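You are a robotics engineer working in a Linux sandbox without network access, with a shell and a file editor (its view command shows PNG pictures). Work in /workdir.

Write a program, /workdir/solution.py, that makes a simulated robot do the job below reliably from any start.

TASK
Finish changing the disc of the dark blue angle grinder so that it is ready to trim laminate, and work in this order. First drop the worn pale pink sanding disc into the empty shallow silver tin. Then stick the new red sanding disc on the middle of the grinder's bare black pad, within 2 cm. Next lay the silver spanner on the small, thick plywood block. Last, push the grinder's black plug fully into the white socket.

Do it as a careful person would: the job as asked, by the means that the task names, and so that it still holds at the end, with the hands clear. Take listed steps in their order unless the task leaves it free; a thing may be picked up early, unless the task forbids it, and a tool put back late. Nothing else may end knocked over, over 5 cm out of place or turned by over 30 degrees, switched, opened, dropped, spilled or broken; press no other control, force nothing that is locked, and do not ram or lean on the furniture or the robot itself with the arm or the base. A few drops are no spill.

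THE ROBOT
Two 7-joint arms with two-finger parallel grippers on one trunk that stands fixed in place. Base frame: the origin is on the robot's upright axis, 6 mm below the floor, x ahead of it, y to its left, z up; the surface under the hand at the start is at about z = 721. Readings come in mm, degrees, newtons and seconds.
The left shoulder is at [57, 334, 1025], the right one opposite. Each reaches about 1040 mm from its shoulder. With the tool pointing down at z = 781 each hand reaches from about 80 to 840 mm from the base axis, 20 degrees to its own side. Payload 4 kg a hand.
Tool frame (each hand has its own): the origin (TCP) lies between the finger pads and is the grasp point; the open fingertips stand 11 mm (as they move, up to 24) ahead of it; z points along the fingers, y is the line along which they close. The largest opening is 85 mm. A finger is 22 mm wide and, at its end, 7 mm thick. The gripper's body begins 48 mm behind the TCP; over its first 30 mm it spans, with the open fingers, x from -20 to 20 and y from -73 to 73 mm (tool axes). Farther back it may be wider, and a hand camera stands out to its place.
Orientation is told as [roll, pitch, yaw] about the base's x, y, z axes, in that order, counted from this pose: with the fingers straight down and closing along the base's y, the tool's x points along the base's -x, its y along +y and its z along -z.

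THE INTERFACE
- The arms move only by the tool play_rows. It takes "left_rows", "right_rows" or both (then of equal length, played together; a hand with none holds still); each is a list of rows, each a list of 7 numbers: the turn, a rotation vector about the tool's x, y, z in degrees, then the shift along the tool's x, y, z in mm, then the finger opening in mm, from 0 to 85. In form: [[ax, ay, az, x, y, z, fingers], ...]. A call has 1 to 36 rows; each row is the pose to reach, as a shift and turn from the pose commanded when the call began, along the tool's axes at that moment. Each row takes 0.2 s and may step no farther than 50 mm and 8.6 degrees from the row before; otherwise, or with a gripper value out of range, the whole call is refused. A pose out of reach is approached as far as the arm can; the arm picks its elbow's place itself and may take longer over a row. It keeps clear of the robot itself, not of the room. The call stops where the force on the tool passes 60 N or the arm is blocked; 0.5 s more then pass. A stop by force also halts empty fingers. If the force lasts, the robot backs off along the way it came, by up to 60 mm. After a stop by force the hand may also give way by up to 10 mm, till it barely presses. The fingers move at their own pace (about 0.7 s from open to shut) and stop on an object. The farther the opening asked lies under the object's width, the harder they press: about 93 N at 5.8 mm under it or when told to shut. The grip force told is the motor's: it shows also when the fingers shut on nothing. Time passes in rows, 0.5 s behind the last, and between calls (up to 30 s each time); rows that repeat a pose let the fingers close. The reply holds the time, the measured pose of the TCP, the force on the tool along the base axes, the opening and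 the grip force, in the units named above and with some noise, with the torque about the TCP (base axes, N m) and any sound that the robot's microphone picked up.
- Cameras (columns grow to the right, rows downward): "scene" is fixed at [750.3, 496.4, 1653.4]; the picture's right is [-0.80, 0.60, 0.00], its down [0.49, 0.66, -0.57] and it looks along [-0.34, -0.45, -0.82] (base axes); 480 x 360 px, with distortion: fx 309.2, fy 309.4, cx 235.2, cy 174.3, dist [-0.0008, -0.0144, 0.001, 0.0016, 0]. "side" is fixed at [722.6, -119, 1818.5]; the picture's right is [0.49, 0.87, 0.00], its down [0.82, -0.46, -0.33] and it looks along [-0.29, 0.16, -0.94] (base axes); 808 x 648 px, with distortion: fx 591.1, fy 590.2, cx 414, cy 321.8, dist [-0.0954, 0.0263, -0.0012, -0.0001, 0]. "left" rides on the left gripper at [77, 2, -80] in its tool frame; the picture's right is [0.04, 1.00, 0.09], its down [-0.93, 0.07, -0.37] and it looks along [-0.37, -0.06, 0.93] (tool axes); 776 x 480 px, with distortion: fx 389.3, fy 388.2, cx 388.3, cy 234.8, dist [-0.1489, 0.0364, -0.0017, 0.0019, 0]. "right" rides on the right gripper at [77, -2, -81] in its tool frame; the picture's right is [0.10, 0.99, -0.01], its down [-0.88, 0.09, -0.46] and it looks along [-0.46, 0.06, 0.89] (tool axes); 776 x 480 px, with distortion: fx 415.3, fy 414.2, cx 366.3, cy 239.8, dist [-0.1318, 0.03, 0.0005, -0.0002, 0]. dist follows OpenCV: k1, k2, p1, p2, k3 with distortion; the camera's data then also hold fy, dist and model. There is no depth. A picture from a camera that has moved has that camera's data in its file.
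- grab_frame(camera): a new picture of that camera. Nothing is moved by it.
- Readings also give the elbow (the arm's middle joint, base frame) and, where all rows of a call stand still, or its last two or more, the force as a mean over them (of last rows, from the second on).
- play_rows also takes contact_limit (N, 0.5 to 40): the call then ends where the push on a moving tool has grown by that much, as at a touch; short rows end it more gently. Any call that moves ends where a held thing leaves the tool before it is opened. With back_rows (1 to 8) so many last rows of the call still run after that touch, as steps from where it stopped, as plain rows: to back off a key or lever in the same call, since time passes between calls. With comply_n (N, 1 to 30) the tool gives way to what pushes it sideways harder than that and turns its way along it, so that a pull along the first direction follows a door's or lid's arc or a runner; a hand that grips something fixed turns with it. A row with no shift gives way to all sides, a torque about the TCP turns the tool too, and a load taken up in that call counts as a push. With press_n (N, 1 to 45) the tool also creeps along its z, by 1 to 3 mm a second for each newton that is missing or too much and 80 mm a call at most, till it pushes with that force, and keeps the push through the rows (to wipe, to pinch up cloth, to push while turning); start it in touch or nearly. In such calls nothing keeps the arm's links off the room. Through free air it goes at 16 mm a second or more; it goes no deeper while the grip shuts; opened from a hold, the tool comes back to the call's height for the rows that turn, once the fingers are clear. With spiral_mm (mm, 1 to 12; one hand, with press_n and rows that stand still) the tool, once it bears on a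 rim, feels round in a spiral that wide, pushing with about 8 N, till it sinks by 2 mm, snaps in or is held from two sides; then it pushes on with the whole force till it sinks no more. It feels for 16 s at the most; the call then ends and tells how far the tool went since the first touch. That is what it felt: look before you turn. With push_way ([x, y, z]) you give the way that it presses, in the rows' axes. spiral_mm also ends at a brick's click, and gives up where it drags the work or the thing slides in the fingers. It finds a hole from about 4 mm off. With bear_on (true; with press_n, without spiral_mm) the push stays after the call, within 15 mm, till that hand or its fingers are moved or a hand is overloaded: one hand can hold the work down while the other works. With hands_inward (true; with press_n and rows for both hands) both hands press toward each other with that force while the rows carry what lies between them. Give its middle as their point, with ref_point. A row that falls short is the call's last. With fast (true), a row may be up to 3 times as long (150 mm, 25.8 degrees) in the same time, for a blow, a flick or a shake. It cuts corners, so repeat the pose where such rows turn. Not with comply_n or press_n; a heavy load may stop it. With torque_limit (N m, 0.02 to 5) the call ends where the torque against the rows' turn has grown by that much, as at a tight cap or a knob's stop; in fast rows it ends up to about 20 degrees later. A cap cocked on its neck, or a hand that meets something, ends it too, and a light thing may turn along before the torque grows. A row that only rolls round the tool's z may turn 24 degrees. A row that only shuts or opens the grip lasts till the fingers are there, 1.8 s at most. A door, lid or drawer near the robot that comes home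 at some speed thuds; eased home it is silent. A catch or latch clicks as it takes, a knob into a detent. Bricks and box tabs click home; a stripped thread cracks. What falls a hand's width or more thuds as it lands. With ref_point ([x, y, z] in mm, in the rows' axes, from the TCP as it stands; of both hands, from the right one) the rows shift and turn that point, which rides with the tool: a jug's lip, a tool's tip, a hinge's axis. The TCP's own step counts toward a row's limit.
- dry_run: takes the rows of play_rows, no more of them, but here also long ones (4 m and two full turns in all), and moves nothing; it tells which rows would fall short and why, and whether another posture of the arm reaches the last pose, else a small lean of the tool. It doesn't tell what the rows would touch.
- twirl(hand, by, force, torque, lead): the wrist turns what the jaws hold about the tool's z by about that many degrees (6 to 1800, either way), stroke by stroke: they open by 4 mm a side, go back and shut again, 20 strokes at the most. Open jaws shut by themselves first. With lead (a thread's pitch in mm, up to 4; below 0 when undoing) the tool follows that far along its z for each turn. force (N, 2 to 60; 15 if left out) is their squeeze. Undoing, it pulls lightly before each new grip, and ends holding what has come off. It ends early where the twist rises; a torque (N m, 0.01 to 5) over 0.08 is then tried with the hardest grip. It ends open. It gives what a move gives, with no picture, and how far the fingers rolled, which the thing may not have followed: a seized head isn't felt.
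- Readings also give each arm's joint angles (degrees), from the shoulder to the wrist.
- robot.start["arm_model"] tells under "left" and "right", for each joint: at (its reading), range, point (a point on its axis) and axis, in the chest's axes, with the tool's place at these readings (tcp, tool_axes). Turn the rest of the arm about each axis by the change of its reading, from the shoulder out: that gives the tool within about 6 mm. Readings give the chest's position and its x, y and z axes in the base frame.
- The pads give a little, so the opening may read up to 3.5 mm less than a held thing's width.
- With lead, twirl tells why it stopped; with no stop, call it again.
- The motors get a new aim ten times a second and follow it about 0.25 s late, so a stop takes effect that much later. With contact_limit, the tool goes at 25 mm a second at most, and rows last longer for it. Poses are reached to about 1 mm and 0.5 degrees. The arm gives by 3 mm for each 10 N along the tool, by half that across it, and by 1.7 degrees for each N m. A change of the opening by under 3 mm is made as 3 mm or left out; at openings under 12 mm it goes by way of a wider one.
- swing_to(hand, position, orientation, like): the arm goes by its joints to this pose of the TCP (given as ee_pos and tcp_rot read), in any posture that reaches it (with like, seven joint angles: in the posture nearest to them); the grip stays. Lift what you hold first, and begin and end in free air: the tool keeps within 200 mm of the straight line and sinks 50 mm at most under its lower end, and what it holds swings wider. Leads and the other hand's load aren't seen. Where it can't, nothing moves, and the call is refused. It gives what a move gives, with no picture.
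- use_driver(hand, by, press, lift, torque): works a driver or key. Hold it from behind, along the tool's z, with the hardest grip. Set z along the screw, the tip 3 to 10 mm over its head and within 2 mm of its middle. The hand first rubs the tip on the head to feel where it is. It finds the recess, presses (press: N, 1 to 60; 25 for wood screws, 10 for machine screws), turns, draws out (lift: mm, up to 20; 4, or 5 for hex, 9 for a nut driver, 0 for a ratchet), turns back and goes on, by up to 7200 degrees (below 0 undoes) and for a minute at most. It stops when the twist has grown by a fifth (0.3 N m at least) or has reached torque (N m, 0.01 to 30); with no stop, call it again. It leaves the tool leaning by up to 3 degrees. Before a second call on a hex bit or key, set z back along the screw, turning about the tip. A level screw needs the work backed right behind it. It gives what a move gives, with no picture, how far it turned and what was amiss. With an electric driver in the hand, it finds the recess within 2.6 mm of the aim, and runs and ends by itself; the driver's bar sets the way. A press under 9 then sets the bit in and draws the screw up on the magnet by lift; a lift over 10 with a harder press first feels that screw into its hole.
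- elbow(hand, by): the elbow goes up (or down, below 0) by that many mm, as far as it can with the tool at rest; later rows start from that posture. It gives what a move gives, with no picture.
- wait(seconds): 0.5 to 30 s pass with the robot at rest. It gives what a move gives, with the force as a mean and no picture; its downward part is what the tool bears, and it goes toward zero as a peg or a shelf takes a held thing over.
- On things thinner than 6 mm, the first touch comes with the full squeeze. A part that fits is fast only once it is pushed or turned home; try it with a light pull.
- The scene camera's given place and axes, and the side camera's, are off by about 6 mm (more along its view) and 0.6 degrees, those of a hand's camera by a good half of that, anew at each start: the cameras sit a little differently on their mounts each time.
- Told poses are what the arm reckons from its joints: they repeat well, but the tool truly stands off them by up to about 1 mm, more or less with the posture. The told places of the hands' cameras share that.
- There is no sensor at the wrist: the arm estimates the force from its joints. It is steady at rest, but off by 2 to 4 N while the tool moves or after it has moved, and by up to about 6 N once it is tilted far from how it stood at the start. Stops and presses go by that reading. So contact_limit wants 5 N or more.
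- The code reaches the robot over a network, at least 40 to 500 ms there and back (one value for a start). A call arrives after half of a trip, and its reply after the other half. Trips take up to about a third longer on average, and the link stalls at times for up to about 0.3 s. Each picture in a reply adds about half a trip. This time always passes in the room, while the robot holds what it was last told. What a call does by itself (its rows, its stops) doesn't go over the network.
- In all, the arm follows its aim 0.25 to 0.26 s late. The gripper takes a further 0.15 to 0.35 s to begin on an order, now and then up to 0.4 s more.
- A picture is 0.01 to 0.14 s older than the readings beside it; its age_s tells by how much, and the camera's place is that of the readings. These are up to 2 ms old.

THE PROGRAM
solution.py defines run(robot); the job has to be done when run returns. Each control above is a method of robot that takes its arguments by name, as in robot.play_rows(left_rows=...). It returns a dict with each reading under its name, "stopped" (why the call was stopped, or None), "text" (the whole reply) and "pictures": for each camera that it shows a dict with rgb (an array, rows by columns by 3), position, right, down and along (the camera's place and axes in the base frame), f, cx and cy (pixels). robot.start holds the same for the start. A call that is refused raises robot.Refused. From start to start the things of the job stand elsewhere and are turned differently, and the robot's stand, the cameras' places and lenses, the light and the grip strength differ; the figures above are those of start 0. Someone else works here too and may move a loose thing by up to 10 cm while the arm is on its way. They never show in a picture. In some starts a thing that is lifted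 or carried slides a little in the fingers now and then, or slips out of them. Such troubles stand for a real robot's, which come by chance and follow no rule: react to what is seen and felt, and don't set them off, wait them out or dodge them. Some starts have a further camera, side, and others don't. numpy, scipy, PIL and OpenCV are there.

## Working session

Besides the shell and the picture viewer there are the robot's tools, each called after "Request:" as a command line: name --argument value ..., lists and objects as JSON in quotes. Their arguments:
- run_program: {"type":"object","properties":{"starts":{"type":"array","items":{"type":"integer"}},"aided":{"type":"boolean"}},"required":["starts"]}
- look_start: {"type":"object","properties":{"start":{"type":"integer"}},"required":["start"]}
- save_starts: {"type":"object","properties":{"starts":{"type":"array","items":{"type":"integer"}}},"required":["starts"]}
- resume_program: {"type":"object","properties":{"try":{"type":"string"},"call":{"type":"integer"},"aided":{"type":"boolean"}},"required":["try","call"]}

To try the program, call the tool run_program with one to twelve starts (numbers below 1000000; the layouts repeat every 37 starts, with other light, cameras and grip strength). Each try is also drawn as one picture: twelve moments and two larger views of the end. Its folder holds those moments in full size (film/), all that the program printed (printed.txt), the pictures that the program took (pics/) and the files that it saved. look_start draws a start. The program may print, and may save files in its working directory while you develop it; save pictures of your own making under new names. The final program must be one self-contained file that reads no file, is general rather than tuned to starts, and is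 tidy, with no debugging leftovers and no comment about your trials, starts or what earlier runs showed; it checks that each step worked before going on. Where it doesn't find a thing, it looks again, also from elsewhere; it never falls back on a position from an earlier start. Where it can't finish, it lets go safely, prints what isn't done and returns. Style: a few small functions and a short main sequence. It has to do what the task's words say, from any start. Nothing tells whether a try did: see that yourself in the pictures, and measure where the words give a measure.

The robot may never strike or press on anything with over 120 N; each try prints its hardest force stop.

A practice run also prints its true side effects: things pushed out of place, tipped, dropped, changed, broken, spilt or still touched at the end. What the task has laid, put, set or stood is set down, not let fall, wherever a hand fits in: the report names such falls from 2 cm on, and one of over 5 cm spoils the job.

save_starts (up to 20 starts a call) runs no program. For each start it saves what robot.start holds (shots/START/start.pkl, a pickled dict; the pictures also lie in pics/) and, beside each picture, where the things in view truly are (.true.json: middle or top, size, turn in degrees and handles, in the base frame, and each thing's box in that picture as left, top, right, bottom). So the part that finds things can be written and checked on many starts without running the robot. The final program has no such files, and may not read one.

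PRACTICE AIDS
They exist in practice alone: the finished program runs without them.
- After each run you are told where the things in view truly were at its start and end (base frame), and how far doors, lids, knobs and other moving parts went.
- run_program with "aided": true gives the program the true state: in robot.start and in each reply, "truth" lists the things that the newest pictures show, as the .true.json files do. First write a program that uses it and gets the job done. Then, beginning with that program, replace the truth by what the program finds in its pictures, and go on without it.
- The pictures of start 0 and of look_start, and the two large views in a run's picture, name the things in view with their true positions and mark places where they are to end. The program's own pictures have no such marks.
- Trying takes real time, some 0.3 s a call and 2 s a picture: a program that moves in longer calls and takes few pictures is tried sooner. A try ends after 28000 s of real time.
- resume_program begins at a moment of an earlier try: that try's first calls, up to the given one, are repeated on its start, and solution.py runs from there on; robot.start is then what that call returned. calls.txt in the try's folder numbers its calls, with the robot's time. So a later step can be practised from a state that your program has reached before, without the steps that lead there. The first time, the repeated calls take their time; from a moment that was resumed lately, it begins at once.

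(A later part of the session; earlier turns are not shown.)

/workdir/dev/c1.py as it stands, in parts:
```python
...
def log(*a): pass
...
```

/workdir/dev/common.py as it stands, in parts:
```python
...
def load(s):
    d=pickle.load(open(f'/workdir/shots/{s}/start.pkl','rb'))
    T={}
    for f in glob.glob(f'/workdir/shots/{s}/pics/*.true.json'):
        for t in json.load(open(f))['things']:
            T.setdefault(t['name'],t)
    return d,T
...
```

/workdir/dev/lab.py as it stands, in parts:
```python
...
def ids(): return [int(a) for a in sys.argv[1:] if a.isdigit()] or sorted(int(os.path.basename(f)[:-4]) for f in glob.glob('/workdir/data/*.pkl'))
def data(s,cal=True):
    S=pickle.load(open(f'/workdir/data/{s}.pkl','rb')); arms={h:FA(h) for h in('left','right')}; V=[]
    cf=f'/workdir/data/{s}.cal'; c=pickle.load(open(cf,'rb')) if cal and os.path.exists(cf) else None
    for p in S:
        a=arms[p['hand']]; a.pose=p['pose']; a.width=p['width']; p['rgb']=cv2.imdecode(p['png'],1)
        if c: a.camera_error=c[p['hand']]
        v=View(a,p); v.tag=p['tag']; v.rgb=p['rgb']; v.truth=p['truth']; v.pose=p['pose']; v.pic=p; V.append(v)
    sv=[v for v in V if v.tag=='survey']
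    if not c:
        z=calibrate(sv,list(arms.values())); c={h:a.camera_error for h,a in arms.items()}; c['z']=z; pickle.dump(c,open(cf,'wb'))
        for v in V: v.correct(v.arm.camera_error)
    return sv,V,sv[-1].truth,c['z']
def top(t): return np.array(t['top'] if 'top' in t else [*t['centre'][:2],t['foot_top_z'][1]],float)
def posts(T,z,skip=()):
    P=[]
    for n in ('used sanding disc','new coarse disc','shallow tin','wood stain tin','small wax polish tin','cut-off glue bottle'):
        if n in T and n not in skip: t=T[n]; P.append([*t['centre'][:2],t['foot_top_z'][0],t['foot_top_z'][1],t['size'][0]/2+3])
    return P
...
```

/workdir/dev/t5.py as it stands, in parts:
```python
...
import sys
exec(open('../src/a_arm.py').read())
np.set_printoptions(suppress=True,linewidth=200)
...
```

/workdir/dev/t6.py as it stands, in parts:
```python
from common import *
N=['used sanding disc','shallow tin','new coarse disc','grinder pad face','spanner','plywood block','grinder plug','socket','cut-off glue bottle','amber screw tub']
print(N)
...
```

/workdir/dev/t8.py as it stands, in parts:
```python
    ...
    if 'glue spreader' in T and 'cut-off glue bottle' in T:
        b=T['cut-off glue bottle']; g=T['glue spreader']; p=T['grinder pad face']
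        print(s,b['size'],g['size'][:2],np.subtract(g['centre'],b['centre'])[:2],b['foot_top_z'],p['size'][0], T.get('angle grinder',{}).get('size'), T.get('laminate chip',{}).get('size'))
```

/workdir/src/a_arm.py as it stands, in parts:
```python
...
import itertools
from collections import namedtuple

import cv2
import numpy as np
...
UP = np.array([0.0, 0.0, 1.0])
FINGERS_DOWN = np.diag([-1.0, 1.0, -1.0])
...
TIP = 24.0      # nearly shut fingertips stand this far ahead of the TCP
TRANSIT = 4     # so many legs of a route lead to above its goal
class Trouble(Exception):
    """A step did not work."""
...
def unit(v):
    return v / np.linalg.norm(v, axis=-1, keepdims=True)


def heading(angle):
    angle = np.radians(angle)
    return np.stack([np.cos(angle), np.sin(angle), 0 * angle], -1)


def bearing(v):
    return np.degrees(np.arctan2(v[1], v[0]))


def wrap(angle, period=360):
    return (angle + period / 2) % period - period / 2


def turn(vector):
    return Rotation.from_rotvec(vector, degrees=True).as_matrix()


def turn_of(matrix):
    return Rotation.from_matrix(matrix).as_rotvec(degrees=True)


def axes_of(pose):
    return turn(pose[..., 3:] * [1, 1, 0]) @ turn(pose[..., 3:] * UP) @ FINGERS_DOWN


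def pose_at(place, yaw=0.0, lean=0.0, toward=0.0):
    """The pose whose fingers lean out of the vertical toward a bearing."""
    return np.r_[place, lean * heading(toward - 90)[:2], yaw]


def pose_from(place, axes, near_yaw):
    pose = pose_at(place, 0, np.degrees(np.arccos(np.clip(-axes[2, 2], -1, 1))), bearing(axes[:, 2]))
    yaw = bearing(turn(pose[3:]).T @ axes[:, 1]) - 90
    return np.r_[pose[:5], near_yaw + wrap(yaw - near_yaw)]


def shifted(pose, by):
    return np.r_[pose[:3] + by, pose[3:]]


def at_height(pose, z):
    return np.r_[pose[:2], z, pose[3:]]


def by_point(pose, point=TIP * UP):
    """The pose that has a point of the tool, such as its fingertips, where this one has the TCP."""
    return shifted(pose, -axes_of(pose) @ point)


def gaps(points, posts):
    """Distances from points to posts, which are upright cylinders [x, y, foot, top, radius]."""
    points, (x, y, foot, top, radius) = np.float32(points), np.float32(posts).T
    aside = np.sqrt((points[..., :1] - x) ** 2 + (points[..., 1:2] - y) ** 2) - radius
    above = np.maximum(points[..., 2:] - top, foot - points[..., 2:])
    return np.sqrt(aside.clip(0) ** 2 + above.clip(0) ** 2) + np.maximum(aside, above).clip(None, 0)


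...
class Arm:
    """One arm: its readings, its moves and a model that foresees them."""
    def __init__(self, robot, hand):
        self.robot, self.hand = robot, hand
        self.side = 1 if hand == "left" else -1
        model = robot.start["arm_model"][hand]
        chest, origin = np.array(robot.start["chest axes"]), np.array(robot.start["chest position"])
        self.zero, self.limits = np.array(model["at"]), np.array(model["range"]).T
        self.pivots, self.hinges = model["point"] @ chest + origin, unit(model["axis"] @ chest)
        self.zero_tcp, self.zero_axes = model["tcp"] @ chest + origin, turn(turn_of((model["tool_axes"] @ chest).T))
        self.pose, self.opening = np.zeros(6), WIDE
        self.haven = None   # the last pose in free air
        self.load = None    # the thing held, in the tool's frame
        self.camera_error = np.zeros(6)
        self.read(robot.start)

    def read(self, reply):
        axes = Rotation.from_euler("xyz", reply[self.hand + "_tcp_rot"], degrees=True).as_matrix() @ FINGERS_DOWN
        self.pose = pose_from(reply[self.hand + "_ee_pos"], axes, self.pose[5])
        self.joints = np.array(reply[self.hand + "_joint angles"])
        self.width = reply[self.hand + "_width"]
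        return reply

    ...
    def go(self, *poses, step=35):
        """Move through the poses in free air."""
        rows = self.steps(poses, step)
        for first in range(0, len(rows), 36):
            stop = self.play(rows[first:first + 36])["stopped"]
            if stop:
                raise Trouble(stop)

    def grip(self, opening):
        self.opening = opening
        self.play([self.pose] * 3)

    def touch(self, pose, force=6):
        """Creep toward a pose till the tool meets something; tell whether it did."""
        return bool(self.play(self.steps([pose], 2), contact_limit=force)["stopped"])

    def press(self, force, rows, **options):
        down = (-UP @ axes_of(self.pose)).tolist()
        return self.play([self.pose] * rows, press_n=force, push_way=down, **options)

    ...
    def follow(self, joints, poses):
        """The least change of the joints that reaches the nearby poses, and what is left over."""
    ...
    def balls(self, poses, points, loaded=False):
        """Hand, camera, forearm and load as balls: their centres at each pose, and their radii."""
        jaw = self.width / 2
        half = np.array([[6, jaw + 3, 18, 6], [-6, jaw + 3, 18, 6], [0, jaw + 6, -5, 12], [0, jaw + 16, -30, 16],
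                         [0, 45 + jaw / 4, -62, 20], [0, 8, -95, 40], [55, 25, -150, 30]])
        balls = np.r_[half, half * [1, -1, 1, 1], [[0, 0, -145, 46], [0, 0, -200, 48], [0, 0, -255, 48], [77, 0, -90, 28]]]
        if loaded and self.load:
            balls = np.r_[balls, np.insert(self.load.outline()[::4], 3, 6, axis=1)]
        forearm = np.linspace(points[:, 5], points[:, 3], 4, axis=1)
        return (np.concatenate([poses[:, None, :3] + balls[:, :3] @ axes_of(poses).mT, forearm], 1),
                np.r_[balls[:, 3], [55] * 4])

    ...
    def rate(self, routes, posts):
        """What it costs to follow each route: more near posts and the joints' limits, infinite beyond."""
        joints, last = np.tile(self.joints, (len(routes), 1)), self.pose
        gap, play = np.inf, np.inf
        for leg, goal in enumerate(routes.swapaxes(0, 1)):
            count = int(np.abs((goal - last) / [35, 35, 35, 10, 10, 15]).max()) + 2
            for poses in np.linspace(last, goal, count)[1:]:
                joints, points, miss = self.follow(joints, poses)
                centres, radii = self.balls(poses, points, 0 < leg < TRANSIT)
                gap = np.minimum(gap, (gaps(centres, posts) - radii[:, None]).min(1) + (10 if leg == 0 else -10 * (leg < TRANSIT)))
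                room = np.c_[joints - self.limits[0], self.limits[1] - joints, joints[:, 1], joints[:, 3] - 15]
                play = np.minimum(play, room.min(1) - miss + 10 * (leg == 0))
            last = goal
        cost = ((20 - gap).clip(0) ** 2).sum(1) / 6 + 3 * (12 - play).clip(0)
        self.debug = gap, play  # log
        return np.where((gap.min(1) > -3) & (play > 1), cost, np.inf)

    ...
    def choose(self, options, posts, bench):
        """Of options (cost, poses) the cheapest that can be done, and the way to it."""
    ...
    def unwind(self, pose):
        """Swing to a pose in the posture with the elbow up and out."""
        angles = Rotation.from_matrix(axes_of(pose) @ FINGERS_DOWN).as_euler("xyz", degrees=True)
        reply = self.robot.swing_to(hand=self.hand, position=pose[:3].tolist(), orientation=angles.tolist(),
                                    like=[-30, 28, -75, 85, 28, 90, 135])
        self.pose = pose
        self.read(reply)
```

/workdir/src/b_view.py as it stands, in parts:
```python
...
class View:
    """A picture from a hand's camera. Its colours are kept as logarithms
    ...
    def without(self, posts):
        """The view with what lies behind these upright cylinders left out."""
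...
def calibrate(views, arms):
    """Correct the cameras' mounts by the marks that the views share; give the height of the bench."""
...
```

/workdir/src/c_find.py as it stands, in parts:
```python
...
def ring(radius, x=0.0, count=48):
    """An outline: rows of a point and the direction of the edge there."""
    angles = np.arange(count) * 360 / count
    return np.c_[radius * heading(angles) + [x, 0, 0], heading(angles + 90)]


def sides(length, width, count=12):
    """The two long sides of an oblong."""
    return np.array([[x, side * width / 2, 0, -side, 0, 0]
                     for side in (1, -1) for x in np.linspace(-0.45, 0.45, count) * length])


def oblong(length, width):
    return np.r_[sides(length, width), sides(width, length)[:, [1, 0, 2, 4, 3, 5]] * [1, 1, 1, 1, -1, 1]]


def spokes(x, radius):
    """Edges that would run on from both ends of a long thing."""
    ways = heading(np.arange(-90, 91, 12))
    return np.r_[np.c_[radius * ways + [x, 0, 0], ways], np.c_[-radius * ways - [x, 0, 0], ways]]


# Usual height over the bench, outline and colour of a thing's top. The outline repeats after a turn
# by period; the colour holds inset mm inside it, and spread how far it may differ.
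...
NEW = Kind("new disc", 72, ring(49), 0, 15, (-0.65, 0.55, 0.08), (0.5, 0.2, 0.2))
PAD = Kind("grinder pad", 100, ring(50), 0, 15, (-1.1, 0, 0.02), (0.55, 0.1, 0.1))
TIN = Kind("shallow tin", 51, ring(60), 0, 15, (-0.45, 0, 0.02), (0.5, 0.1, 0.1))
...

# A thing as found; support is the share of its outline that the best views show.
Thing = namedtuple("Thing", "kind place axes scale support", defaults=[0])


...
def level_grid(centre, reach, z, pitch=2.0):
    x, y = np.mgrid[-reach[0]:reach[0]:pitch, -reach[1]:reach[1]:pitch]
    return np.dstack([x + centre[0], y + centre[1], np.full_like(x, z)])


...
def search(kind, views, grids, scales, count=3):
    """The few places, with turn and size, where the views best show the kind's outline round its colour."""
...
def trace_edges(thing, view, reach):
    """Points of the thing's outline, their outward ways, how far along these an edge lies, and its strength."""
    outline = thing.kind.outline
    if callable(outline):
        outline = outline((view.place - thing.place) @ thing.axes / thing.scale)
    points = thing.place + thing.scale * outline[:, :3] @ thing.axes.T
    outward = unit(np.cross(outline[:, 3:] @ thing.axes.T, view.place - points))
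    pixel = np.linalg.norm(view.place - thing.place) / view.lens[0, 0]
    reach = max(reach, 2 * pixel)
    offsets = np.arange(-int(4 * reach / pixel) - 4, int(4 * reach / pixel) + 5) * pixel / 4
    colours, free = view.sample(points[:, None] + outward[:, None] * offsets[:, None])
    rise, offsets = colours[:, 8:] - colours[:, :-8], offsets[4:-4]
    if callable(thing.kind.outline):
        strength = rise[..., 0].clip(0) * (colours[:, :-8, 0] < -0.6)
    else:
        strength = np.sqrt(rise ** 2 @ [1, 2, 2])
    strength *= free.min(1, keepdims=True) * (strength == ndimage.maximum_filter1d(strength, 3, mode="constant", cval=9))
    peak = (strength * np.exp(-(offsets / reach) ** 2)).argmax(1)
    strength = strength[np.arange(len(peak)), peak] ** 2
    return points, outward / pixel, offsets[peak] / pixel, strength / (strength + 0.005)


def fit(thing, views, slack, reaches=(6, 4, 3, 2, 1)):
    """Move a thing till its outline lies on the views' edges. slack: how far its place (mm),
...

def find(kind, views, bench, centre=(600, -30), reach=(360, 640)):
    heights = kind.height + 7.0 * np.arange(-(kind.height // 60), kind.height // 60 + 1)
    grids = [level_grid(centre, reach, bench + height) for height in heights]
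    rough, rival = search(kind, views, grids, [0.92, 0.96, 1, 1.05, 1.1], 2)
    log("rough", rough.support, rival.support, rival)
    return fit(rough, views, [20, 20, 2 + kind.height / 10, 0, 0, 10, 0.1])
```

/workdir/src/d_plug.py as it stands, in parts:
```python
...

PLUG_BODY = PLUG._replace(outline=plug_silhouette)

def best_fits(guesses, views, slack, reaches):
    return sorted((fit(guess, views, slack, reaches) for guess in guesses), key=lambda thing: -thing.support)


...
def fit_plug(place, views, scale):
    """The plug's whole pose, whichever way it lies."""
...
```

```bash
cd /workdir && python3 - <<'E'
s=open('src/c_find.py').read()
s=s.replace('''# A thing as found; support is the share of its outline that the best views show.
Thing = namedtuple("Thing", "kind place axes scale support", defaults=[0])
''','''
class Thing(namedtuple("Thing", "kind place axes scale support", defaults=[0])):
    """A thing as found; support is the share of its outline that the best views show."""

    @property
    def radius(self):
        return self.scale * np.linalg.norm(self.kind.outline[:, :2], axis=1).max()

    def outline(self, eye=np.full(3, 999)):
        """Points of its outline as seen from the eye, and the directions of the edge there."""
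        rows = self.kind.outline
        if callable(rows):
            rows = rows((eye - self.place) @ self.axes / self.scale)
        return self.place + self.scale * rows[:, :3] @ self.axes.T, rows[:, 3:] @ self.axes.T

    def post(self, foot=0):
        return [*self.place[:2], foot, self.place[2], self.radius]

    def into_tool(self, pose):
        return self._replace(place=(self.place - pose[:3]) @ axes_of(pose), axes=axes_of(pose).T @ self.axes)

    def from_tool(self, pose):
        return self._replace(place=pose[:3] + axes_of(pose) @ self.place, axes=axes_of(pose) @ self.axes)
''')
s=s.replace('''    outline = thing.kind.outline
    if callable(outline):
        outline = outline((view.place - thing.place) @ thing.axes / thing.scale)
    points = thing.place + thing.scale * outline[:, :3] @ thing.axes.T
    outward = unit(np.cross(outline[:, 3:] @ thing.axes.T, view.place - points))
''','''    points, along = thing.outline(view.place)
    outward = unit(np.cross(along, view.place - points))
''')
s=s.replace('"grinder pad", 100, ring(50)','"grinder pad", 100, ring(48)')
s=s[:s.index('def find(')].rstrip()+'\n'
open('src/c_find.py','w').write(s)
s=open('src/a_arm.py').read()
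s=s.replace("self.load.outline()[::4]","self.load.outline()[0][::4]")
open('src/a_arm.py','w').write(s)
s=open('src/d_plug.py').read()
s+='''

def find(kind, views, centre, reach, heights, scale=None):
    """The best match for a kind in a part of the bench, at one of these heights."""
    scales = [0.92, 0.96, 1, 1.05, 1.1] if scale is None or kind is PLUG else [scale]
    matches = []
    for rough in search(kind, views, [level_grid(centre, reach, z) for z in heights], scales):
        if rough.support > max([0.03] + [score for score, _ in matches]):
            thing = (fit_plug(rough.place, views, scale) if kind is PLUG else
                     fit(rough, views, [20, 20, 10, 0, 0, 10, 0.1] if len(views) > 1 else [20, 20, 0, 0, 0, 10, 0]))
            log("find", kind.name, len(views), thing.place.round(1), "%.2f %.2f scale %.2f" % (rough.support, thing.support, thing.scale))
            if thing.support > kind.least:
                matches.append((rough.support * thing.support, thing))
    if not matches:
        raise Trouble(f"the {kind.name} is not to be seen")
    return max(matches, key=lambda match: match[0])[1]
'''
open('src/d_plug.py','w').write(s)
s=open('src/c_find.py').read()
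a=s.index('# Usual height');b=s.index('class Thing')
s=s[:a]+'''# Usual height over the bench, outline and colour of a thing's top. The outline repeats after a turn by
# period. The colour holds inset mm inside it, within spread. At least this share of the outline has to
# be seen, and no edge beyond.
Kind = namedtuple("Kind", "name height outline period inset colour spread least beyond", defaults=[0.3, None])
WORN = Kind("worn disc", 118, ring(49), 0, 15, (-0.35, 0.22, 0.09), (0.5, 0.12, 0.12))
NEW = Kind("new disc", 72, ring(49), 0, 15, (-0.65, 0.55, 0.08), (0.5, 0.2, 0.2))
PAD = Kind("grinder pad", 100, ring(48), 0, 15, (-1.1, 0, 0.02), (0.55, 0.1, 0.1))
TIN = Kind("shallow tin", 51, ring(60), 0, 15, (-0.45, 0, 0.02), (0.5, 0.1, 0.1))
TUB = Kind("screw tub", 76, ring(35), 0, 10, (-0.9, 0.45, 0.62), (0.6, 0.25, 0.3))
BLOCK = Kind("plywood block", 18, oblong(136, 97), 180, 15, (-0.1, 0.11, 0.16), (0.45, 0.08, 0.09))
SPANNER = Kind("spanner", 4, np.r_[sides(120, 15, 14), ring(10.5, -73, 14)[2:-1], ring(14, 70, 16)[np.r_[-6:-1, 2:7]]],
               360, -5, (-0.15, 0.02, 0.04), (0.55, 0.12, 0.15), 0.45, spokes(72, 34))
SOCKET = Kind("socket", 43, np.r_[oblong(83, 83), ring(2.9, -9.6, 12), ring(2.9, 9.6, 12)],
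              180, 12, (0.05, 0, 0), (0.6, 0.12, 0.12))
BOTTLE = Kind("glue bottle", 8, ring(38), 0, 22, (-0.6, 0.42, 0.12), (0.5, 0.25, 0.2), 0)
GRINDER = Kind("grinder", 40, oblong(170, 58), 180, 22, (-1, -0.07, -0.1), (0.6, 0.12, 0.12), 0)
PLUG = Kind("plug", 28, ring(22), 0, 12, (-1.3, 0, 0), (0.55, 0.12, 0.12), 0.66)


'''+s[b:]
open('src/c_find.py','w').write(s)
E
cat > src/e_shop.py <<'E'


# ----------------------------------------------------------- the workplace

class Shop:
    """The robot at its bench, and what it knows of the things there."""

    OVERVIEW = [(440, 380, 10), (440, 200, 0), (370, 60, 0), (470, 60, 80), (480, 440, 275), (400, 500, 30)]
    AREA = (570, -30), (310, 620)

    def __init__(self, robot):
        self.robot, self.things, self.stands = robot, {}, {}
        self.left, self.right = self.arms = Arm(robot, "left"), Arm(robot, "right")
        self.bench = self.scale = None

    def __getitem__(self, kind):
        return self.things[kind.name]

    def note(self, thing):
        self.things[thing.kind.name] = thing
        return thing

    def other(self, arm):
        return self.right if arm is self.left else self.left

    def look(self, arm):
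        return View(arm, self.robot.grab_frame(camera=arm.hand)["pictures"][arm.hand])

    def overview(self, arm):
        """Views from high above the arm's half of the bench; the arm ends parked."""
        views = []
        for x, y, yaw in self.OVERVIEW:
            arm.go(pose_at([x, arm.side * y, 1140], arm.side * yaw))
            views.append(self.look(arm))
        return views

    def survey(self):
        """Find the bench and all on it."""
        for arm in self.arms:
            arm.go(at_height(arm.pose, max(arm.pose[2], 1100)))
            arm.unwind(pose_at([430, arm.side * 280, 1120]))
            arm.go(pose_at([450, arm.side * 450, 1140], arm.side * 30))
        views = self.overview(self.left) + self.overview(self.right)
        self.bench = calibrate(views, self.arms)
        for kind in (PAD, GRINDER, WORN, NEW, TIN, TUB, BOTTLE, BLOCK, SOCKET, SPANNER, PLUG):
            area = (self[PAD].place, (220, 220)) if kind is GRINDER else self.AREA
            heights = self.bench + kind.height + 7.0 * np.arange(-(kind.height // 60), kind.height // 60 + 1)
            self.locate(kind, views, *area, heights, self.scale if kind is PLUG else None)
            self.scale = self[PAD].scale

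    def locate(self, kind, views, centre, reach, heights, scale):
        if kind.height < 30:
            tall = [post for name, posts in self.thing_posts().items() if name not in (kind.name, GRINDER.name)
                    for post in posts[:1] if post[3] > self.bench + 48]
            views = [view.without(tall) for view in views]
        thing = self.note(find(kind, views, centre, reach, heights, scale))
        if kind in_(WORN, NEW) and abs(thing.place[2] - self.bench - kind.height) < 15 and len(views) > 1:
            self.stands[kind.name] = find_stand(thing, views)
        return thing

    def thing_posts(self):
        """The room that the things take up, by their names."""
        posts = {name + " stand": [stand.post(self.bench)] for name, stand in self.stands.items()}
        for name, thing in self.things.items():
            (x, y, z), kind, size = thing.place, thing.kind, self.scale
            if kind is BOTTLE:
                posts[name] = [[x, y, self.bench, self.bench + 280 * size, 46 * size],
                               [x, y, self.bench + 240 * size, self.bench + 285 * size, 72 * size]]
            elif kind is GRINDER:
                way = unit((thing.place - self[PAD].place)[:2])
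                posts[name] = [[*self[PAD].place[:2] + way * size * along, self.bench, self.bench + 70 * size, 36 * size]
                               for along in (70, 125, 180, 235)]
            elif kind is WORN or kind is NEW:
                posts[name] = [thing.post(z)]
            elif name not in (SPANNER.name, PLUG.name):
                posts[name] = [thing.post(self.bench)]
        return posts

    def obstacles(self, arm, but=()):
        fixed = [[0, 0, 0, self.bench, 2000], [-1870, 0, 0, 741, 2000], [0, 0, 0, 2000, 50],
                 [57, 334, 0, 1090, 55], [57, -334, 0, 1090, 55]]
        names = [kind.name for kind in but] + [arm.load and arm.load.kind.name]
        return fixed + sum((posts for name, posts in self.thing_posts().items() if name not in names), []) + self.other(arm).posts()

    def travel(self, arm, options, but=()):
        """Go to the first pose of the best option; give its poses."""
        transit, poses = arm.choose(options, self.obstacles(arm, but), self.bench)
        arm.haven = None
        arm.go(*transit, poses[0])
        arm.haven = poses[0]
        return poses

    def park(self, arm):
        x, y, yaw = self.OVERVIEW[-1]
        pose = pose_at([x, arm.side * y, 1140], arm.side * yaw)
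        if np.abs(arm.pose - pose).max() > 10:
            self.travel(arm, [(0, [pose])])

    def look_at(self, arm, target, way, slant=35, distance=290):
        """A view of the target along about this bearing and slant, with nothing in between."""
        def options():
            for yaw, more, far in itertools.product(range(-300, 301, 20), (0, -15, 15), (0, 80, 200)):
                sight = heading(yaw) * np.sin(np.radians(slant + more)) - UP * np.cos(np.radians(slant + more))
                hidden = (gaps(target - np.linspace(70, distance + far, 12)[:, None] * sight, posts).min(1) < 20).sum()
                pose = pose_at(target - (distance + far) * sight, yaw, slant + more - 35, yaw)
                cost = abs(wrap(yaw - way)) / 2 + abs(yaw - arm.pose[5]) / 40 + abs(more) + far / 5 + 25 * hidden
                yield cost, [by_point(pose, [77, 0, -80])]

        posts = self.obstacles(arm)
        self.travel(arm, options())
        return self.look(arm)

    def inspect(self, arm, kind):
        """Look at a thing from several sides; if it is not where it was, search the whole bench first."""
        loose = any(kind is other for other in (WORN, NEW, SPANNER))
        heights = self.bench + np.arange(2, 140 if kind.period == 0 else 30, 9) if loose else [self.bench + kind.height]

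        def close_look():
            place, ahead = self[kind].place, bearing(self[kind].place - arm.pivots[1])
            ways = (0, -90, -180, -270) if kind is PLUG else ahead + arm.side * np.array([150, 80, 10])
            views = [self.look_at(arm, place, way) for way in ways]
            return self.locate(kind, views, place, (130, 130), heights, self[kind].scale)

        try:
            before = self[kind].place
            if np.linalg.norm(close_look().place - before) < 50:
                return self[kind]
        except Trouble:
            views = []
            for each in (arm, self.other(arm)):
                self.park(each)
                views += [] if each.load else self.overview(each)
            self.locate(kind, views, *self.AREA, heights, self[kind].scale)
        return close_look()

    def approach(self, arm, kind, plan, but=()):
        """Go to where plan(thing) begins, till a look from there shows that the thing has stayed in its place."""
        for _ in range(4):
            thing = self[kind]
            poses = self.travel(arm, plan(thing), but)
            if has_stayed(thing, self.look(arm)):
                return poses
            if arm.load:
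                self.park(arm)
                self.inspect(self.other(arm), kind)
                self.park(self.other(arm))
            else:
                self.inspect(arm, kind)
        raise Trouble(f"the {kind.name} does not stay in its place")
E
sed -i 's/if kind in_(WORN, NEW) and/if (kind is WORN or kind is NEW) and/' src/e_shop.py
cat >> src/d_plug.py <<'E'


def find_stand(disc, views):
    """The tin that a disc lies on: a narrow one hidden under the new disc, a wider one under the worn."""
    if disc.kind is NEW:
        return disc._replace(scale=0.73 * disc.scale)
    views = [view.without([np.add(disc.post(disc.place[2]), [0, 0, 0, 0, 1])]) for view in views]
    guesses = (disc._replace(place=disc.place + 20 * way, scale=1.09 * disc.scale) for way in heading(np.arange(0, 360, 20)))
    return best_fits(guesses, views, [20, 20, 1, 0, 0, 0, 0.01], (5, 3, 2, 1))[0]


def has_stayed(thing, view):
    seen = fit(thing, [view], [10, 10, 0, 0, 0, 3, 0])
    log("stayed", thing.kind.name, (seen.place - thing.place)[:2].round(1), round(seen.support, 2))
    return seen.support > 0.4 and np.linalg.norm(seen.place - thing.place) < 10
E
```

```text
(no output)
```

```bash
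cd /workdir && python3 - <<'E'
import re
def sub(f,*pairs):
    s=open(f).read()
    for a,b in pairs:
        assert a in s,(f,a)
        s=s.replace(a,b)
    open(f,'w').write(s)
sub('src/a_arm.py',("from collections import namedtuple\n","from collections import namedtuple\nfrom dataclasses import dataclass\n"),("0 < leg < TRANSIT","0 < leg <= TRANSIT"))
s=open('src/c_find.py').read()
a=s.index('# Usual height');b=s.index('WORN = ')
s=s[:a]+'''@dataclass(eq=False)
class Kind:
    """How a thing's top looks."""
    name: str
    height: float           # over the bench, as a rule
    outline: np.ndarray
    period: int             # the outline repeats after this turn
    inset: float            # the colour holds this far inside the outline
    colour: tuple
    spread: tuple
    least: float = 0.3      # share of the outline that has to be seen
    beyond: object = None   # edges that must not be there
    solid: object = None    # gives the outline of a thing that is not flat


'''+s[b:]
open('src/c_find.py','w').write(s)
sub('src/c_find.py',('PLUG = Kind("plug", 28, ring(22), 0, 12, (-1.3, 0, 0), (0.55, 0.12, 0.12), 0.66)\n',''),
('''        rows = self.kind.outline
        if callable(rows):
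            rows = rows((eye - self.place) @ self.axes / self.scale)
''','''        rows = self.kind.solid((eye - self.place) @ self.axes / self.scale) if self.kind.solid else self.kind.outline
'''),("callable(thing.kind.outline)","thing.kind.solid"))
sub('src/d_plug.py',("PLUG_BODY = PLUG._replace(outline=plug_silhouette)",'PLUG = Kind("plug", 28, ring(22), 0, 12, (-1.3, 0, 0), (0.55, 0.12, 0.12), 0.66, solid=plug_silhouette)'),("PLUG_BODY","PLUG"))
E
cat > dev/ed.py <<'E'
def sub(f,*pairs):
    f='/workdir/src/'+f; s=open(f).read()
    for a,b in pairs:
        assert a in s,(f,a)
        s=s.replace(a,b)
    open(f,'w').write(s)
def between(f,a,b,new):
    f='/workdir/src/'+f; s=open(f).read(); i=s.index(a); j=s.index(b,i) if b else len(s)
    open(f,'w').write(s[:i]+new+s[j:])
E
cat > src/e_shop.py <<'E'


# ----------------------------------------------------------- the workplace

class Shop:
    """The robot at its bench, and what it knows of the things there."""

    OVERVIEW = [(440, 380, 10), (440, 200, 0), (370, 60, 0), (470, 60, 80), (480, 440, 275), (400, 500, 30)]
    AREA = (570, -30), (310, 620)

    def __init__(self, robot):
        self.robot, self.things, self.stands = robot, {}, {}
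        self.left, self.right = self.arms = Arm(robot, "left"), Arm(robot, "right")
        self.bench = self.scale = None

    def other(self, arm):
        return self.right if arm is self.left else self.left

    def look(self, arm):
        return View(arm, self.robot.grab_frame(camera=arm.hand)["pictures"][arm.hand])

    def overview(self, arm):
        """Views from high above the arm's half of the bench; the arm ends parked."""
        views = []
        for x, y, yaw in self.OVERVIEW:
            arm.go(pose_at([x, arm.side * y, 1140], arm.side * yaw))
            views.append(self.look(arm))
        return views

    def survey(self):
        """Find the bench and all on it."""
        for arm in self.arms:
            arm.go(at_height(arm.pose, max(arm.pose[2], 1100)))
            arm.unwind(pose_at([430, arm.side * 280, 1120]))
            arm.go(pose_at([450, arm.side * 450, 1140], arm.side * 30))
        views = self.overview(self.left) + self.overview(self.right)
        self.bench = calibrate(views, self.arms)
        for kind in (PAD, GRINDER, WORN, NEW, TIN, TUB, BOTTLE, BLOCK, SOCKET, SPANNER, PLUG):
            area = (self.things[PAD].place, (220, 220)) if kind is GRINDER else self.AREA
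            heights = self.bench + kind.height + 7.0 * np.arange(-(kind.height // 60), kind.height // 60 + 1)
            self.locate(kind, views, *area, heights, self.scale if kind in (PLUG, GRINDER) else None)
            self.scale = self.things[PAD].scale

    def locate(self, kind, views, centre, reach, heights, scale):
        if kind.height < 30:
            tall = [self.posts_of(other)[0] for other in self.things if other is not kind and (other.height > 50 or other is BOTTLE)]
            views = [view.without(tall + [stand.post(self.bench) for stand in self.stands.values()]) for view in views]
        thing = self.things[kind] = find(kind, views, centre, reach, heights, scale)
        if kind in (WORN, NEW) and abs(thing.place[2] - self.bench - kind.height) < 15:
            self.stands[kind] = find_stand(thing, views)
        return thing

    def posts_of(self, kind):
        """The room that a thing takes up."""
        thing, pad, foot, size = self.things[kind], self.things[PAD], self.bench, self.scale
        if kind is BOTTLE:
            return [[*thing.place[:2], foot, foot + 280 * size, 46 * size],
                    [*thing.place[:2], foot + 240 * size, foot + 285 * size, 72 * size]]
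        if kind is GRINDER:
            way = size * unit((thing.place - pad.place)[:2])
            return [[*pad.place[:2] + way * along, foot, foot + 70 * size, 36 * size] for along in (70, 125, 180, 235)]
        if kind in (SPANNER, PLUG):
            return []
        return [thing.post(thing.place[2] if kind in (WORN, NEW) else foot)]

    def obstacles(self, arm, but=None):
        """Posts for the bench, the robot's beam, trunk and shoulders, the other arm and the things."""
        posts = [[0, 0, 0, self.bench, 2000], [-1870, 0, 0, 741, 2000], [0, 0, 0, 2000, 50],
                 [57, 334, 0, 1090, 55], [57, -334, 0, 1090, 55]]
        posts += [stand.post(self.bench) for stand in self.stands.values()]
        for kind in self.things:
            if kind not in (but, arm.load and arm.load.kind):
                posts += self.posts_of(kind)
        return posts + self.other(arm).posts()

    def travel(self, arm, options, but=None):
        """Go to the first pose of the best option; give its poses."""
        transit, poses = arm.choose(options, self.obstacles(arm, but), self.bench)
        arm.haven = None
        arm.go(*transit, poses[0])
        arm.haven = poses[0]
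        return poses

    def park(self, arm):
        x, y, yaw = self.OVERVIEW[-1]
        pose = pose_at([x, arm.side * y, 1140], arm.side * yaw)
        if np.abs(arm.pose - pose).max() > 10:
            self.travel(arm, [(0, [pose])])

    def look_at(self, arm, target, way, slant=35, distance=290):
        """A view of the target along about this bearing and slant, with nothing in between."""
        def options():
            for yaw, more, far in itertools.product(arm.side * np.arange(-60, 301, 20), (0, -15, 15), (0, 80, 200)):
                sight = heading(yaw) * np.sin(np.radians(slant + more)) - UP * np.cos(np.radians(slant + more))
                hidden = (gaps(target - np.linspace(70, distance + far, 12)[:, None] * sight, posts).min(1) < 20).sum()
                pose = pose_at(target - (distance + far) * sight, yaw, slant + more - 35, yaw)
                cost = abs(wrap(yaw - way)) / 2 + abs(yaw - arm.pose[5]) / 40 + abs(more) + far / 5 + 25 * hidden
                yield cost, [by_point(pose, [77, 0, -80])]

        posts = self.obstacles(arm)
        self.travel(arm, options())
        return self.look(arm)

    def look_round(self, arm, target):
        ahead = bearing(target - arm.pivots[1])
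        ways = sorted(ahead + arm.side * np.array([0, 70, 140]), reverse=bool(arm.pose[5] > ahead + arm.side * 70))
        return [self.look_at(arm, target, way) for way in ways]

    def inspect(self, arm, kind):
        """Look at a thing from several sides; if it is not about where it was, search the whole bench first."""
        def close_look():
            place = self.things[kind].place
            views = [self.look_at(arm, place, way) for way in (0, -90, -180, -270)] if kind is PLUG else self.look_round(arm, place)
            return self.locate(kind, views, place, (130, 130), heights, known.scale)

        known = self.things[kind]
        levels = {WORN: range(2, 140, 9), NEW: range(2, 140, 9), SPANNER: (4, 22)}
        heights = self.bench + np.array(levels.get(kind, [kind.height * self.scale]))
        try:
            if np.linalg.norm((close_look().place - known.place)[:2]) < 50:
                return self.things[kind]
        except Trouble:
            self.park(arm)
            self.park(self.other(arm))
            views = [view for each in self.arms if not each.load for view in self.overview(each)]
            self.locate(kind, views, *self.AREA, heights, known.scale)
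        return close_look()

    def approach(self, arm, kind, plan):
        """Go to where plan(thing) begins, till a look from there shows that the thing has stayed in its place."""
        moved = np.inf
        for _ in range(4):
            thing = self.things[kind]
            poses = self.travel(arm, plan(thing), None if arm.load else kind)
            if has_stayed(thing, self.look(arm)) or moved < 5:
                return poses
            moved = np.linalg.norm(self.inspect(arm, kind).place - thing.place)
        raise Trouble(f"the {kind.name} does not stay in its place")
E
cat > src/f_steps.py <<'E'


# ------------------------------------------------------------------- discs

def edge_on(place, way, pitch):
    """The pose with the fingers one above the other, pointing along a bearing and down by pitch."""
    return pose_at(place, way + 90, 90 - pitch, way)


def grasp(arm, load, least, most):
    arm.grip(0)
    if not least < arm.width < most:
        raise Trouble(f"the fingers missed the {load.kind.name}")
    arm.load, arm.taken_at = load, arm.pose


def release(shop, arm, opening):
    shop.things[arm.load.kind] = arm.load.from_tool(arm.pose)
    arm.load = None
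    arm.grip(opening)


def take_disc(shop, arm, kind):
    """Pinch the disc by its faces where it overhangs, tipping it up about its far edge."""
    def plan(disc):
        under = [post for post in shop.obstacles(arm, kind) if abs(post[3] - disc.place[2]) < 10]
        for way, pitch in itertools.product(range(-40, 91, 10), (5, 10, 15)):
            edge = disc.place - disc.radius * heading(way)
            depth = min(13, gaps(edge + np.outer([-11, 0, 11], heading(way + 90)), under).min() - 2)
            if depth > 6:
                rise = (2 * disc.radius - depth) * np.sin(np.radians(pitch)) + 2
                pinch = by_point(edge_on(edge + depth * heading(way) + rise * UP, way, pitch))
                before = shifted(pinch, -45 * heading(way))
                yield 12 * (13 - depth) + 2 * pitch, [shifted(before, 110 * UP), before, pinch, shifted(pinch, 60 * UP)]

    arm.grip(45)
    _, before, pinch, lifted = shop.approach(arm, kind, plan)
    disc = shop.things[kind]
    arm.opening = 2 * (by_point(pinch, -TIP * UP)[2] - disc.place[2]) + 22
    arm.go(before)
    arm.go(pinch, step=8)
    reach = np.linalg.norm((disc.place - pinch[:3])[:2])
    grasp(arm, disc._replace(place=reach * UP, axes=turn([90, 0, 0])), 0.4, 5)
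    arm.go(lifted, step=12)


def drop_disc(shop, arm):
    """Stand the disc steeply in the tin, near its far wall, and let it fall flat."""
    def plan(tin):
        for way, pitch in itertools.product(range(-90, 61, 15), (60, 50)):
            edge = np.r_[tin.place[:2], shop.bench + 17] + (tin.radius - 20) * heading(way)
            pose = by_point(edge_on(edge, way, pitch), arm.load.place + arm.load.radius * UP)
            yield abs(way) / 10 + 2 * (60 - pitch), [shifted(pose, 65 * UP), pose]

    above, low = shop.approach(arm, TIN, plan)
    arm.go(low, step=12)
    release(shop, arm, 40)
    arm.go(above)


def in_tin(shop, disc):
    tin = shop.things[TIN]
    return np.linalg.norm((disc.place - tin.place)[:2]) < tin.radius / 2 and disc.place[2] < tin.place[2] - 15


def stick_disc(shop, arm):
    """Set the disc's far edge on the pad, lower its near edge and draw the fingers out."""
    radius = arm.load.radius

    def plan(pad):
        for way, pitch in itertools.product(range(-30, 51, 10), (25, 32, 40)):
            far = pad.place + (radius - 2) * heading(way)
            landed = by_point(edge_on(far + 4 * UP, way, pitch), arm.load.place + radius * UP)
            lowered = by_point(edge_on(far - 2 * radius * heading(way) + 12 * UP, way, pitch), [0, 7, 13])
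            yield abs(way + 10) / 4 + pitch - 25, [shifted(landed, 70 * UP), landed, lowered, shifted(lowered, -30 * heading(way))]

    above, landed, lowered, out = shop.approach(arm, PAD, plan)
    arm.go(shifted(landed, 12 * UP), step=20)
    arm.go(landed, step=4)
    release(shop, arm, 14)
    arm.touch(lowered)
    arm.go(at_height(out, arm.pose[2] + 1), shifted(out, 100 * UP))


def on_pad(shop, disc):
    pad = shop.things[PAD]
    log("on pad", (disc.place - pad.place).round(1))
    return np.linalg.norm((disc.place - pad.place)[:2]) < 17 and abs(disc.place[2] - pad.place[2]) < 15


def press_disc(shop, arm):
    """Press the disc's middle onto the pad with the shut fingertips."""
    arm.grip(0)
    above, low = shop.travel(arm, [(cost, [shifted(pose, 60 * UP), shifted(pose, 12 * UP)])
                                   for cost, pose in downward(arm, shop.things[NEW].place, range(-30, 300, 60))])
    arm.go(low)
    touched = arm.touch(shifted(low, -25 * UP), 10)
    arm.go(above)
    if not touched:
        raise Trouble("the fingers did not meet the disc on the pad")


# ----------------------------------------------------------------- spanner

def downward(arm, place, yaws):
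    """Poses with the fingertips at a place, upright or leaning, each with its cost."""
    leans = [(0, 0), *itertools.product((8, 16, 24), range(0, 360, 45))]
    for yaw, (lean, toward) in itertools.product(yaws, leans):
        if -90 < arm.side * yaw < 330:
            cost = lean * (1.5 + abs(heading(toward)[1])) + abs(yaw - arm.pose[5]) / 40
            yield cost, by_point(pose_at(place, yaw, lean, yaw + toward))


def take_spanner(shop, arm, kind):
    """Feel for the bench with the fingers astride the shank, then shut them."""
    def plan(spanner):
        for cost, pose in downward(arm, spanner.place, bearing(spanner.axes[:, 0]) + 180 * np.arange(-2, 3)):
            yield cost, [shifted(pose, 110 * UP), shifted(pose, 16 * UP)]

    arm.grip(40)
    above, low = shop.approach(arm, kind, plan)
    arm.go(low, step=20)
    arm.touch(shifted(low, -30 * UP))
    arm.go(shifted(arm.pose, 1.5 * UP))
    grasp(arm, shop.things[kind].into_tool(arm.pose), 6, 24)
    arm.go(above, step=15)


def lay_spanner(shop, arm):
    def plan(block):
        for aslant in (0, -30, 30, -60, 60):
            for cost, pose in downward(arm, block.place, bearing(block.axes[:, 0]) + aslant + 180 * np.arange(-2, 3)):
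                tilt = np.degrees(np.arccos(arm.load.from_tool(pose).axes[2, 2].clip(-1, 1)))
                yield cost / 4 + 3 * tilt + abs(aslant) / 3, [shifted(pose, 110 * UP), shifted(pose, 16 * UP)]

    above, low = shop.approach(arm, BLOCK, plan)
    arm.go(low, step=15)
    arm.touch(shifted(low, -30 * UP))
    arm.go(shifted(arm.pose, 1.5 * UP))
    release(shop, arm, 40)
    arm.go(above)


def on_block(shop, spanner):
    block = shop.things[BLOCK]
    off = (spanner.place - block.place) @ block.axes
    log("on block", off.round(1))
    return (np.abs(off[:2]) < np.multiply([45, 28], block.scale)).all() and off[2] > -8


# -------------------------------------------------------------------- plug

def over_socket(socket, load, pose):
    """Tool poses that hold the plug's pins just above the holes, each with how far it twists the cord."""
    for flip in (1, -1):
        axes = socket.axes * [flip, flip, 1] @ load.axes.T
        over = by_point(pose_from(socket.place + (30 * load.scale + 7) * UP, axes, pose[5]), load.place)
        yield abs(over[5] - pose[5]), over


def take_plug(shop, arm, kind):
    """Grip the plug across its width, in such a way that the arm can also bring it upright over the socket."""
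    def plan(plug):
        for half_turn, pitch, roll in itertools.product((0, 180), (0, -15, 15, -30, 30, -45, 45), (0, -12, 12, -24, 24)):
            axes = plug.axes @ turn([0, roll, 0]) @ turn([pitch, 0, 0]) @ turn([0, 0, 90 + half_turn]) @ FINGERS_DOWN
            tips = plug.place + (11 * abs(heading(pitch)[1]) - 7 * plug.scale) / heading(pitch)[0] * -axes[:, 2]
            pose = by_point(pose_from(tips, axes, arm.side * 130))
            back = shifted(pose, -45 * axes[:, 2])
            load = plug._replace(axes=plug.axes @ turn([0, roll, 0])).into_tool(pose)
            for twist, over in over_socket(shop.things[SOCKET], load, pose):
                cost = abs(pitch) + 2 * abs(roll) + twist / 4 + np.linalg.norm(pose[3:5]) / 2
                yield cost, [shifted(back, 70 * UP), back, pose, at_height(pose, shop.bench + 170), shifted(over, 60 * UP), over]

    arm.grip(52 * shop.scale)
    _, back, pose, lifted, _, _ = shop.approach(arm, kind, plan)
    arm.go(back, step=20)
    arm.touch(pose)
    plug = shop.things[kind].into_tool(arm.pose)
    squared = turn(np.degrees(np.cross(plug.axes[:, 0], [0, plug.axes[1, 0], 0])))
    grasp(arm, plug._replace(place=plug.place * [1, 0, 1], axes=squared @ plug.axes), 29 * plug.scale, 37 * plug.scale)
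    arm.go(lifted, step=15)


def push_plug(shop, arm):
    """Feel the pins into the holes and push till the plug is home."""
    socket = shop.things[SOCKET]
    above, over = shop.travel(arm, [(twist, [shifted(over, 40 * UP), over]) for twist, over in over_socket(socket, arm.load, arm.pose)])
    log("in hand", shop.look(arm) and 0, arm.load.from_tool(arm.pose).place.round(1))
    arm.go(over, step=10)
    arm.go(over)
    reply = arm.press(15, 5, spiral_mm=7)
    log("spiral", reply["stopped"], (arm.load.from_tool(arm.pose).place - socket.place).round(1))
    reply = arm.press(45, 12)
    log("press", reply["stopped"], reply.get("heard"), (arm.load.from_tool(arm.pose).place - socket.place).round(1))
    arm.press(2, 4)
    release(shop, arm, 60)
    arm.go(shifted(above, 40 * UP))


def in_socket(shop, plug):
    off = plug.place - shop.things[SOCKET].place
    log("in socket", off.round(1), plug.axes[:, 2].round(2))
    return np.linalg.norm(off[:2]) < 5 and off[2] < 11 * plug.scale + 4


# ----------------------------------------------------------------- the job

def back_off(shop, arm):
    """After trouble: note a lost load, free the fingers and return to free air."""
    if arm.load:
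        arm.grip(0)
        if arm.width < 0.4:
            release(shop, arm, 45)
    else:
        arm.grip(max(arm.width, 45))
    if arm.haven is not None:
        arm.go(arm.haven, step=15)


def bring(shop, arm, kind, take, put, arrived):
    """Take a thing and put it in its place, till it is seen there."""
    why = "it did not get there"
    for tries_left in range(5, -1, -1):
        try:
            if not arm.load:
                if arrived(shop, shop.inspect(arm, kind)):
                    return
                if not tries_left:
                    break
                take(shop, arm, kind)
            put(shop, arm)
        except (Trouble, shop.robot.Refused) as trouble:
            why = trouble
            log("TROUBLE", kind.name, why)
            back_off(shop, arm)
    raise Trouble(why)


def run(robot):
    shop = Shop(robot)
    left, right = shop.arms
    try:
        shop.survey()
        bring(shop, left, WORN, take_disc, drop_disc, in_tin)
        bring(shop, left, NEW, take_disc, stick_disc, on_pad)
        press_disc(shop, left)
        bring(shop, left, SPANNER, take_spanner, lay_spanner, on_block)
        shop.park(left)
        bring(shop, right, PLUG, take_plug, push_plug, in_socket)
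        shop.park(right)
    except (Trouble, robot.Refused) as trouble:
        print("Not done:", trouble)
E
cat > dev/fake.py <<'E'
# reachability of the planned moves on all layouts, with a kinematic stand-in for the robot
exec(open('/workdir/dev/lab.py').read())
VERB='-v' in sys.argv
OUT=[]
def log(*a):
    if a[0] in('choose','TROUBLE'):
        import inspect as I
        names=[f.function for f in I.stack()[1:7]]
        who=[n for n in names if n not in('choose','travel','approach')][0]
        OUT.append((who,a))
        if VERB: print('  ',who,*a)
class Robot:
    class Refused(Exception): pass
    def __init__(s,d): s.start=d; s.st=dict(d); s.m={h:Arm(s,h) for h in('left','right')}; s.rows=0; s.calls=0; s.w=1.2
    def put(s,h,p,q):
        s.st[h+'_ee_pos']=p[:3]; s.st[h+'_tcp_rot']=Rotation.from_matrix(axes_of(p)@FINGERS_DOWN).as_euler('xyz',degrees=True); s.st[h+'_joint angles']=q; s.m[h].pose=p; s.m[h].joints=q
    def play_rows(s,**k):
        h='left' if 'left_rows' in k else 'right'; rows=np.array(k[h+'_rows']); m=s.m[h]; A=axes_of(m.pose); p0=p=m.pose; q=m.joints[None]; assert len(rows)<=36,len(rows)
        last=np.zeros(7)
        for r in rows:
            assert np.linalg.norm(r[3:6]-last[3:6])<50 and np.linalg.norm(turn_of(turn(last[:3]).T@turn(r[:3])))<8.6; last=r
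            p=pose_from(p0[:3]+A@r[3:6],A@turn(r[:3]),p[5]); q,_,miss=m.follow(q,p[None])
            if 'contact_limit' in k and len(rows)<18 and np.linalg.norm(r[3:6])>17: break
        s.rows+=len(rows); s.calls+=1
        s.put(h,p,q[0]); s.st[h+'_width']=rows[-1,6] or s.w; s.st['stopped']='touch' if 'contact_limit' in k else None
        return dict(s.st)
def tilt_of(s):
    f=f'/workdir/data/{s}.plug'
    return pickle.load(open(f,'rb')) if os.path.exists(f) else None
for s in [int(a) for a in sys.argv[1:] if a.isdigit()] or range(37):
    d,T=load(s); OUT.clear(); t0=time.time()
    if os.path.exists(f'/workdir/data/{s}.pkl'): T={**pickle.load(open(f'/workdir/data/{s}.pkl','rb'))[11]['truth'],**T}
    d0=dict(d); d0.update({k:v for k,v in load(0)[0].items() if k.startswith(('left','right','arm_model','chest'))})
    r=Robot(d0); shop=Shop(r); shop.bench=T['plywood block']['foot_top_z'][0]; shop.scale=sc=T['grinder pad face']['size'][0]/100
    def th(k,n,scale=None,dz=0): t=T[n]; return Thing(k,top(t)+dz*UP,turn(UP*t['yaw']),scale or t['size'][0]/np.ptp(k.outline[:,0]))
    for k,n in((PAD,'grinder pad face'),(WORN,'used sanding disc'),(NEW,'new coarse disc'),(TIN,'shallow tin'),(TUB,'amber screw tub'),(BOTTLE,'cut-off glue bottle'),(BLOCK,'plywood block'),(SOCKET,'socket')):
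        if n in T: shop.things[k]=th(k,n)
    shop.things[SPANNER]=th(SPANNER,'spanner',dz=-5); p=th(PLUG,'grinder plug',sc); pp=tilt_of(s)
    shop.things[PLUG]=p._replace(place=np.r_[p.place[:2],shop.bench+30*sc]) if pp is None else p._replace(place=pp[0],axes=pp[1])
    shop.things[GRINDER]=Thing(GRINDER,shop.things[PAD].place-130*heading(T['socket']['yaw']-90),np.eye(3),1)
    shop.stands={WORN:th(WORN,'wood stain tin'),NEW:th(NEW,'small wax polish tin')}
    for a in shop.arms: a.go(pose_at([450,a.side*450,1140],a.side*30),pose_at([400,a.side*500,1140],a.side*30))
    shop.survey=lambda:0; shop.look=lambda arm:1; has_stayed=lambda *a:True
    def loc(kind,*a):
        r.w={SPANNER:14,PLUG:34*sc}.get(kind,1.2); return shop.things[kind]
    shop.locate=loc; seen=set()
    def arrived(shop,t):
        if t.kind in seen:
            if t.kind is NEW: shop.things[NEW]=t._replace(place=shop.things[PAD].place+UP)
            if t.kind is WORN: shop.things[WORN]=t._replace(place=shop.things[TIN].place-45*UP)
            return True
        seen.add(t.kind)
    in_tin=on_pad=on_block=in_socket=arrived
    run(r)
    print(s,'rows',r.rows,'calls',r.calls,'%.0fs'%(time.time()-t0),'look max',max(int(a[3][5:]) for w,a in OUT if w=='look_at'),'|',' | '.join(w[:7]+' '+(a[3][5:]+' '+a[4].replace('gap ','g').replace('play ','p') if a[0]=='choose' else 'TROUBLE '+a[1]) for w,a in OUT if w not in('look_at','park')),flush=True)
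E
cat > dev/p13.py <<'E'
exec(open('lab.py').read())
for s in ids():
    sv,V,T,z=data(s); W=[v.without(posts(T,z)) for v in V if v.tag=='grinder plug']; t=W[-1].truth['grinder plug']
    f=fit_plug(np.array([*t['centre'][:2],z+28]),W,t['size'][1]/38); pickle.dump((f.place,f.axes),open(f'../data/{s}.plug','wb'))
E
cd dev; python3 p13.py; python3 fake.py 0 -v
```

```text
Traceback (most recent call last):
  File "/workdir/dev/fake.py", line 54, in <module>
    run(r)
    ~~~^^^
  File "/workdir/src/f_steps.py", line 243, in run
    shop.survey()
    ~~~~~~~~~~~^^
  File "/workdir/src/e_shop.py", line 34, in survey
    arm.unwind(pose_at([430, arm.side * 280, 1120]))
    ~~~~~~~~~~^^^^^^^^^^^^^^^^^^^^^^^^^^^^^^^^^^^^^^
  File "/workdir/src/a_arm.py", line 229, in unwind
    reply = self.robot.swing_to(hand=self.hand, position=pose[:3].tolist(), orientation=angles.tolist(),
            ^^^^^^^^^^^^^^^^^^^
AttributeError: 'Robot' object has no attribute 'swing_to'
```

```bash
cd /workdir/dev && sed -i 's/^    run(r)$/    Shop0=Shop; Shop=lambda r:shop; run(r); Shop=Shop0/' fake.py && python3 fake.py 0 -v
```

```text
   look_at choose left [ 487. -150.  993.    0.   -0.   80.] cost 10 gap 50 (12) play 19
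   look_at choose left [419. -93. 993.   0.  -0.  20.] cost 6 gap 128 (8) play 20
   look_at choose left [435.  -5. 993.  -0.  -0. -40.] cost 2 gap 128 (8) play 29
   take_disc choose left [406. -97. 956.  29. -80. 110.] cost 44 gap 6 (5) play 13
   drop_disc choose left [717. -24. 895.   0. -30.  90.] cost 2 gap 17 (9) play 17
   look_at choose left [626. -67. 908.   5. -14.  20.] cost 63 gap 55 (5) play 31
   look_at choose left [626. -67. 908.   5. -14.  20.] cost 26 gap 55 (5) play 31
   look_at choose left [662.   7. 937.  -0.  -0. -20.] cost 15 gap 55 (5) play 9
   look_at choose left [389. 153. 947.  -0.  -0. -20.] cost 5 gap 57 (12) play 18
   look_at choose left [405.  65. 947.   0.  -0.  40.] cost 3 gap 64 (12) play 35
   look_at choose left [518.  45. 947.   0.   0. 120.] cost 6 gap 85 (5) play 35
   take_disc choose left [393.  55. 920.  51. -61. 130.] cost 66 gap 7 (6) play 22
   bring TROUBLE new disc the left arm has no free way there
   bring TROUBLE new disc the left arm has no free way there
   bring TROUBLE new disc the left arm has no free way there
   bring TROUBLE new disc the left arm has no free way there
   bring TROUBLE new disc the left arm has no free way there
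   bring TROUBLE new disc the left arm has no free way there
Not done: the left arm has no free way there
0 rows 287 calls 39 5s look max 63 | take_di 44 g6 (5) p13 | drop_di 2 g17 (9) p17 | take_di 66 g7 (6) p22 | bring TROUBLE new disc | bring TROUBLE new disc | bring TROUBLE new disc | bring TROUBLE new disc | bring TROUBLE new disc | bring TROUBLE new disc
```

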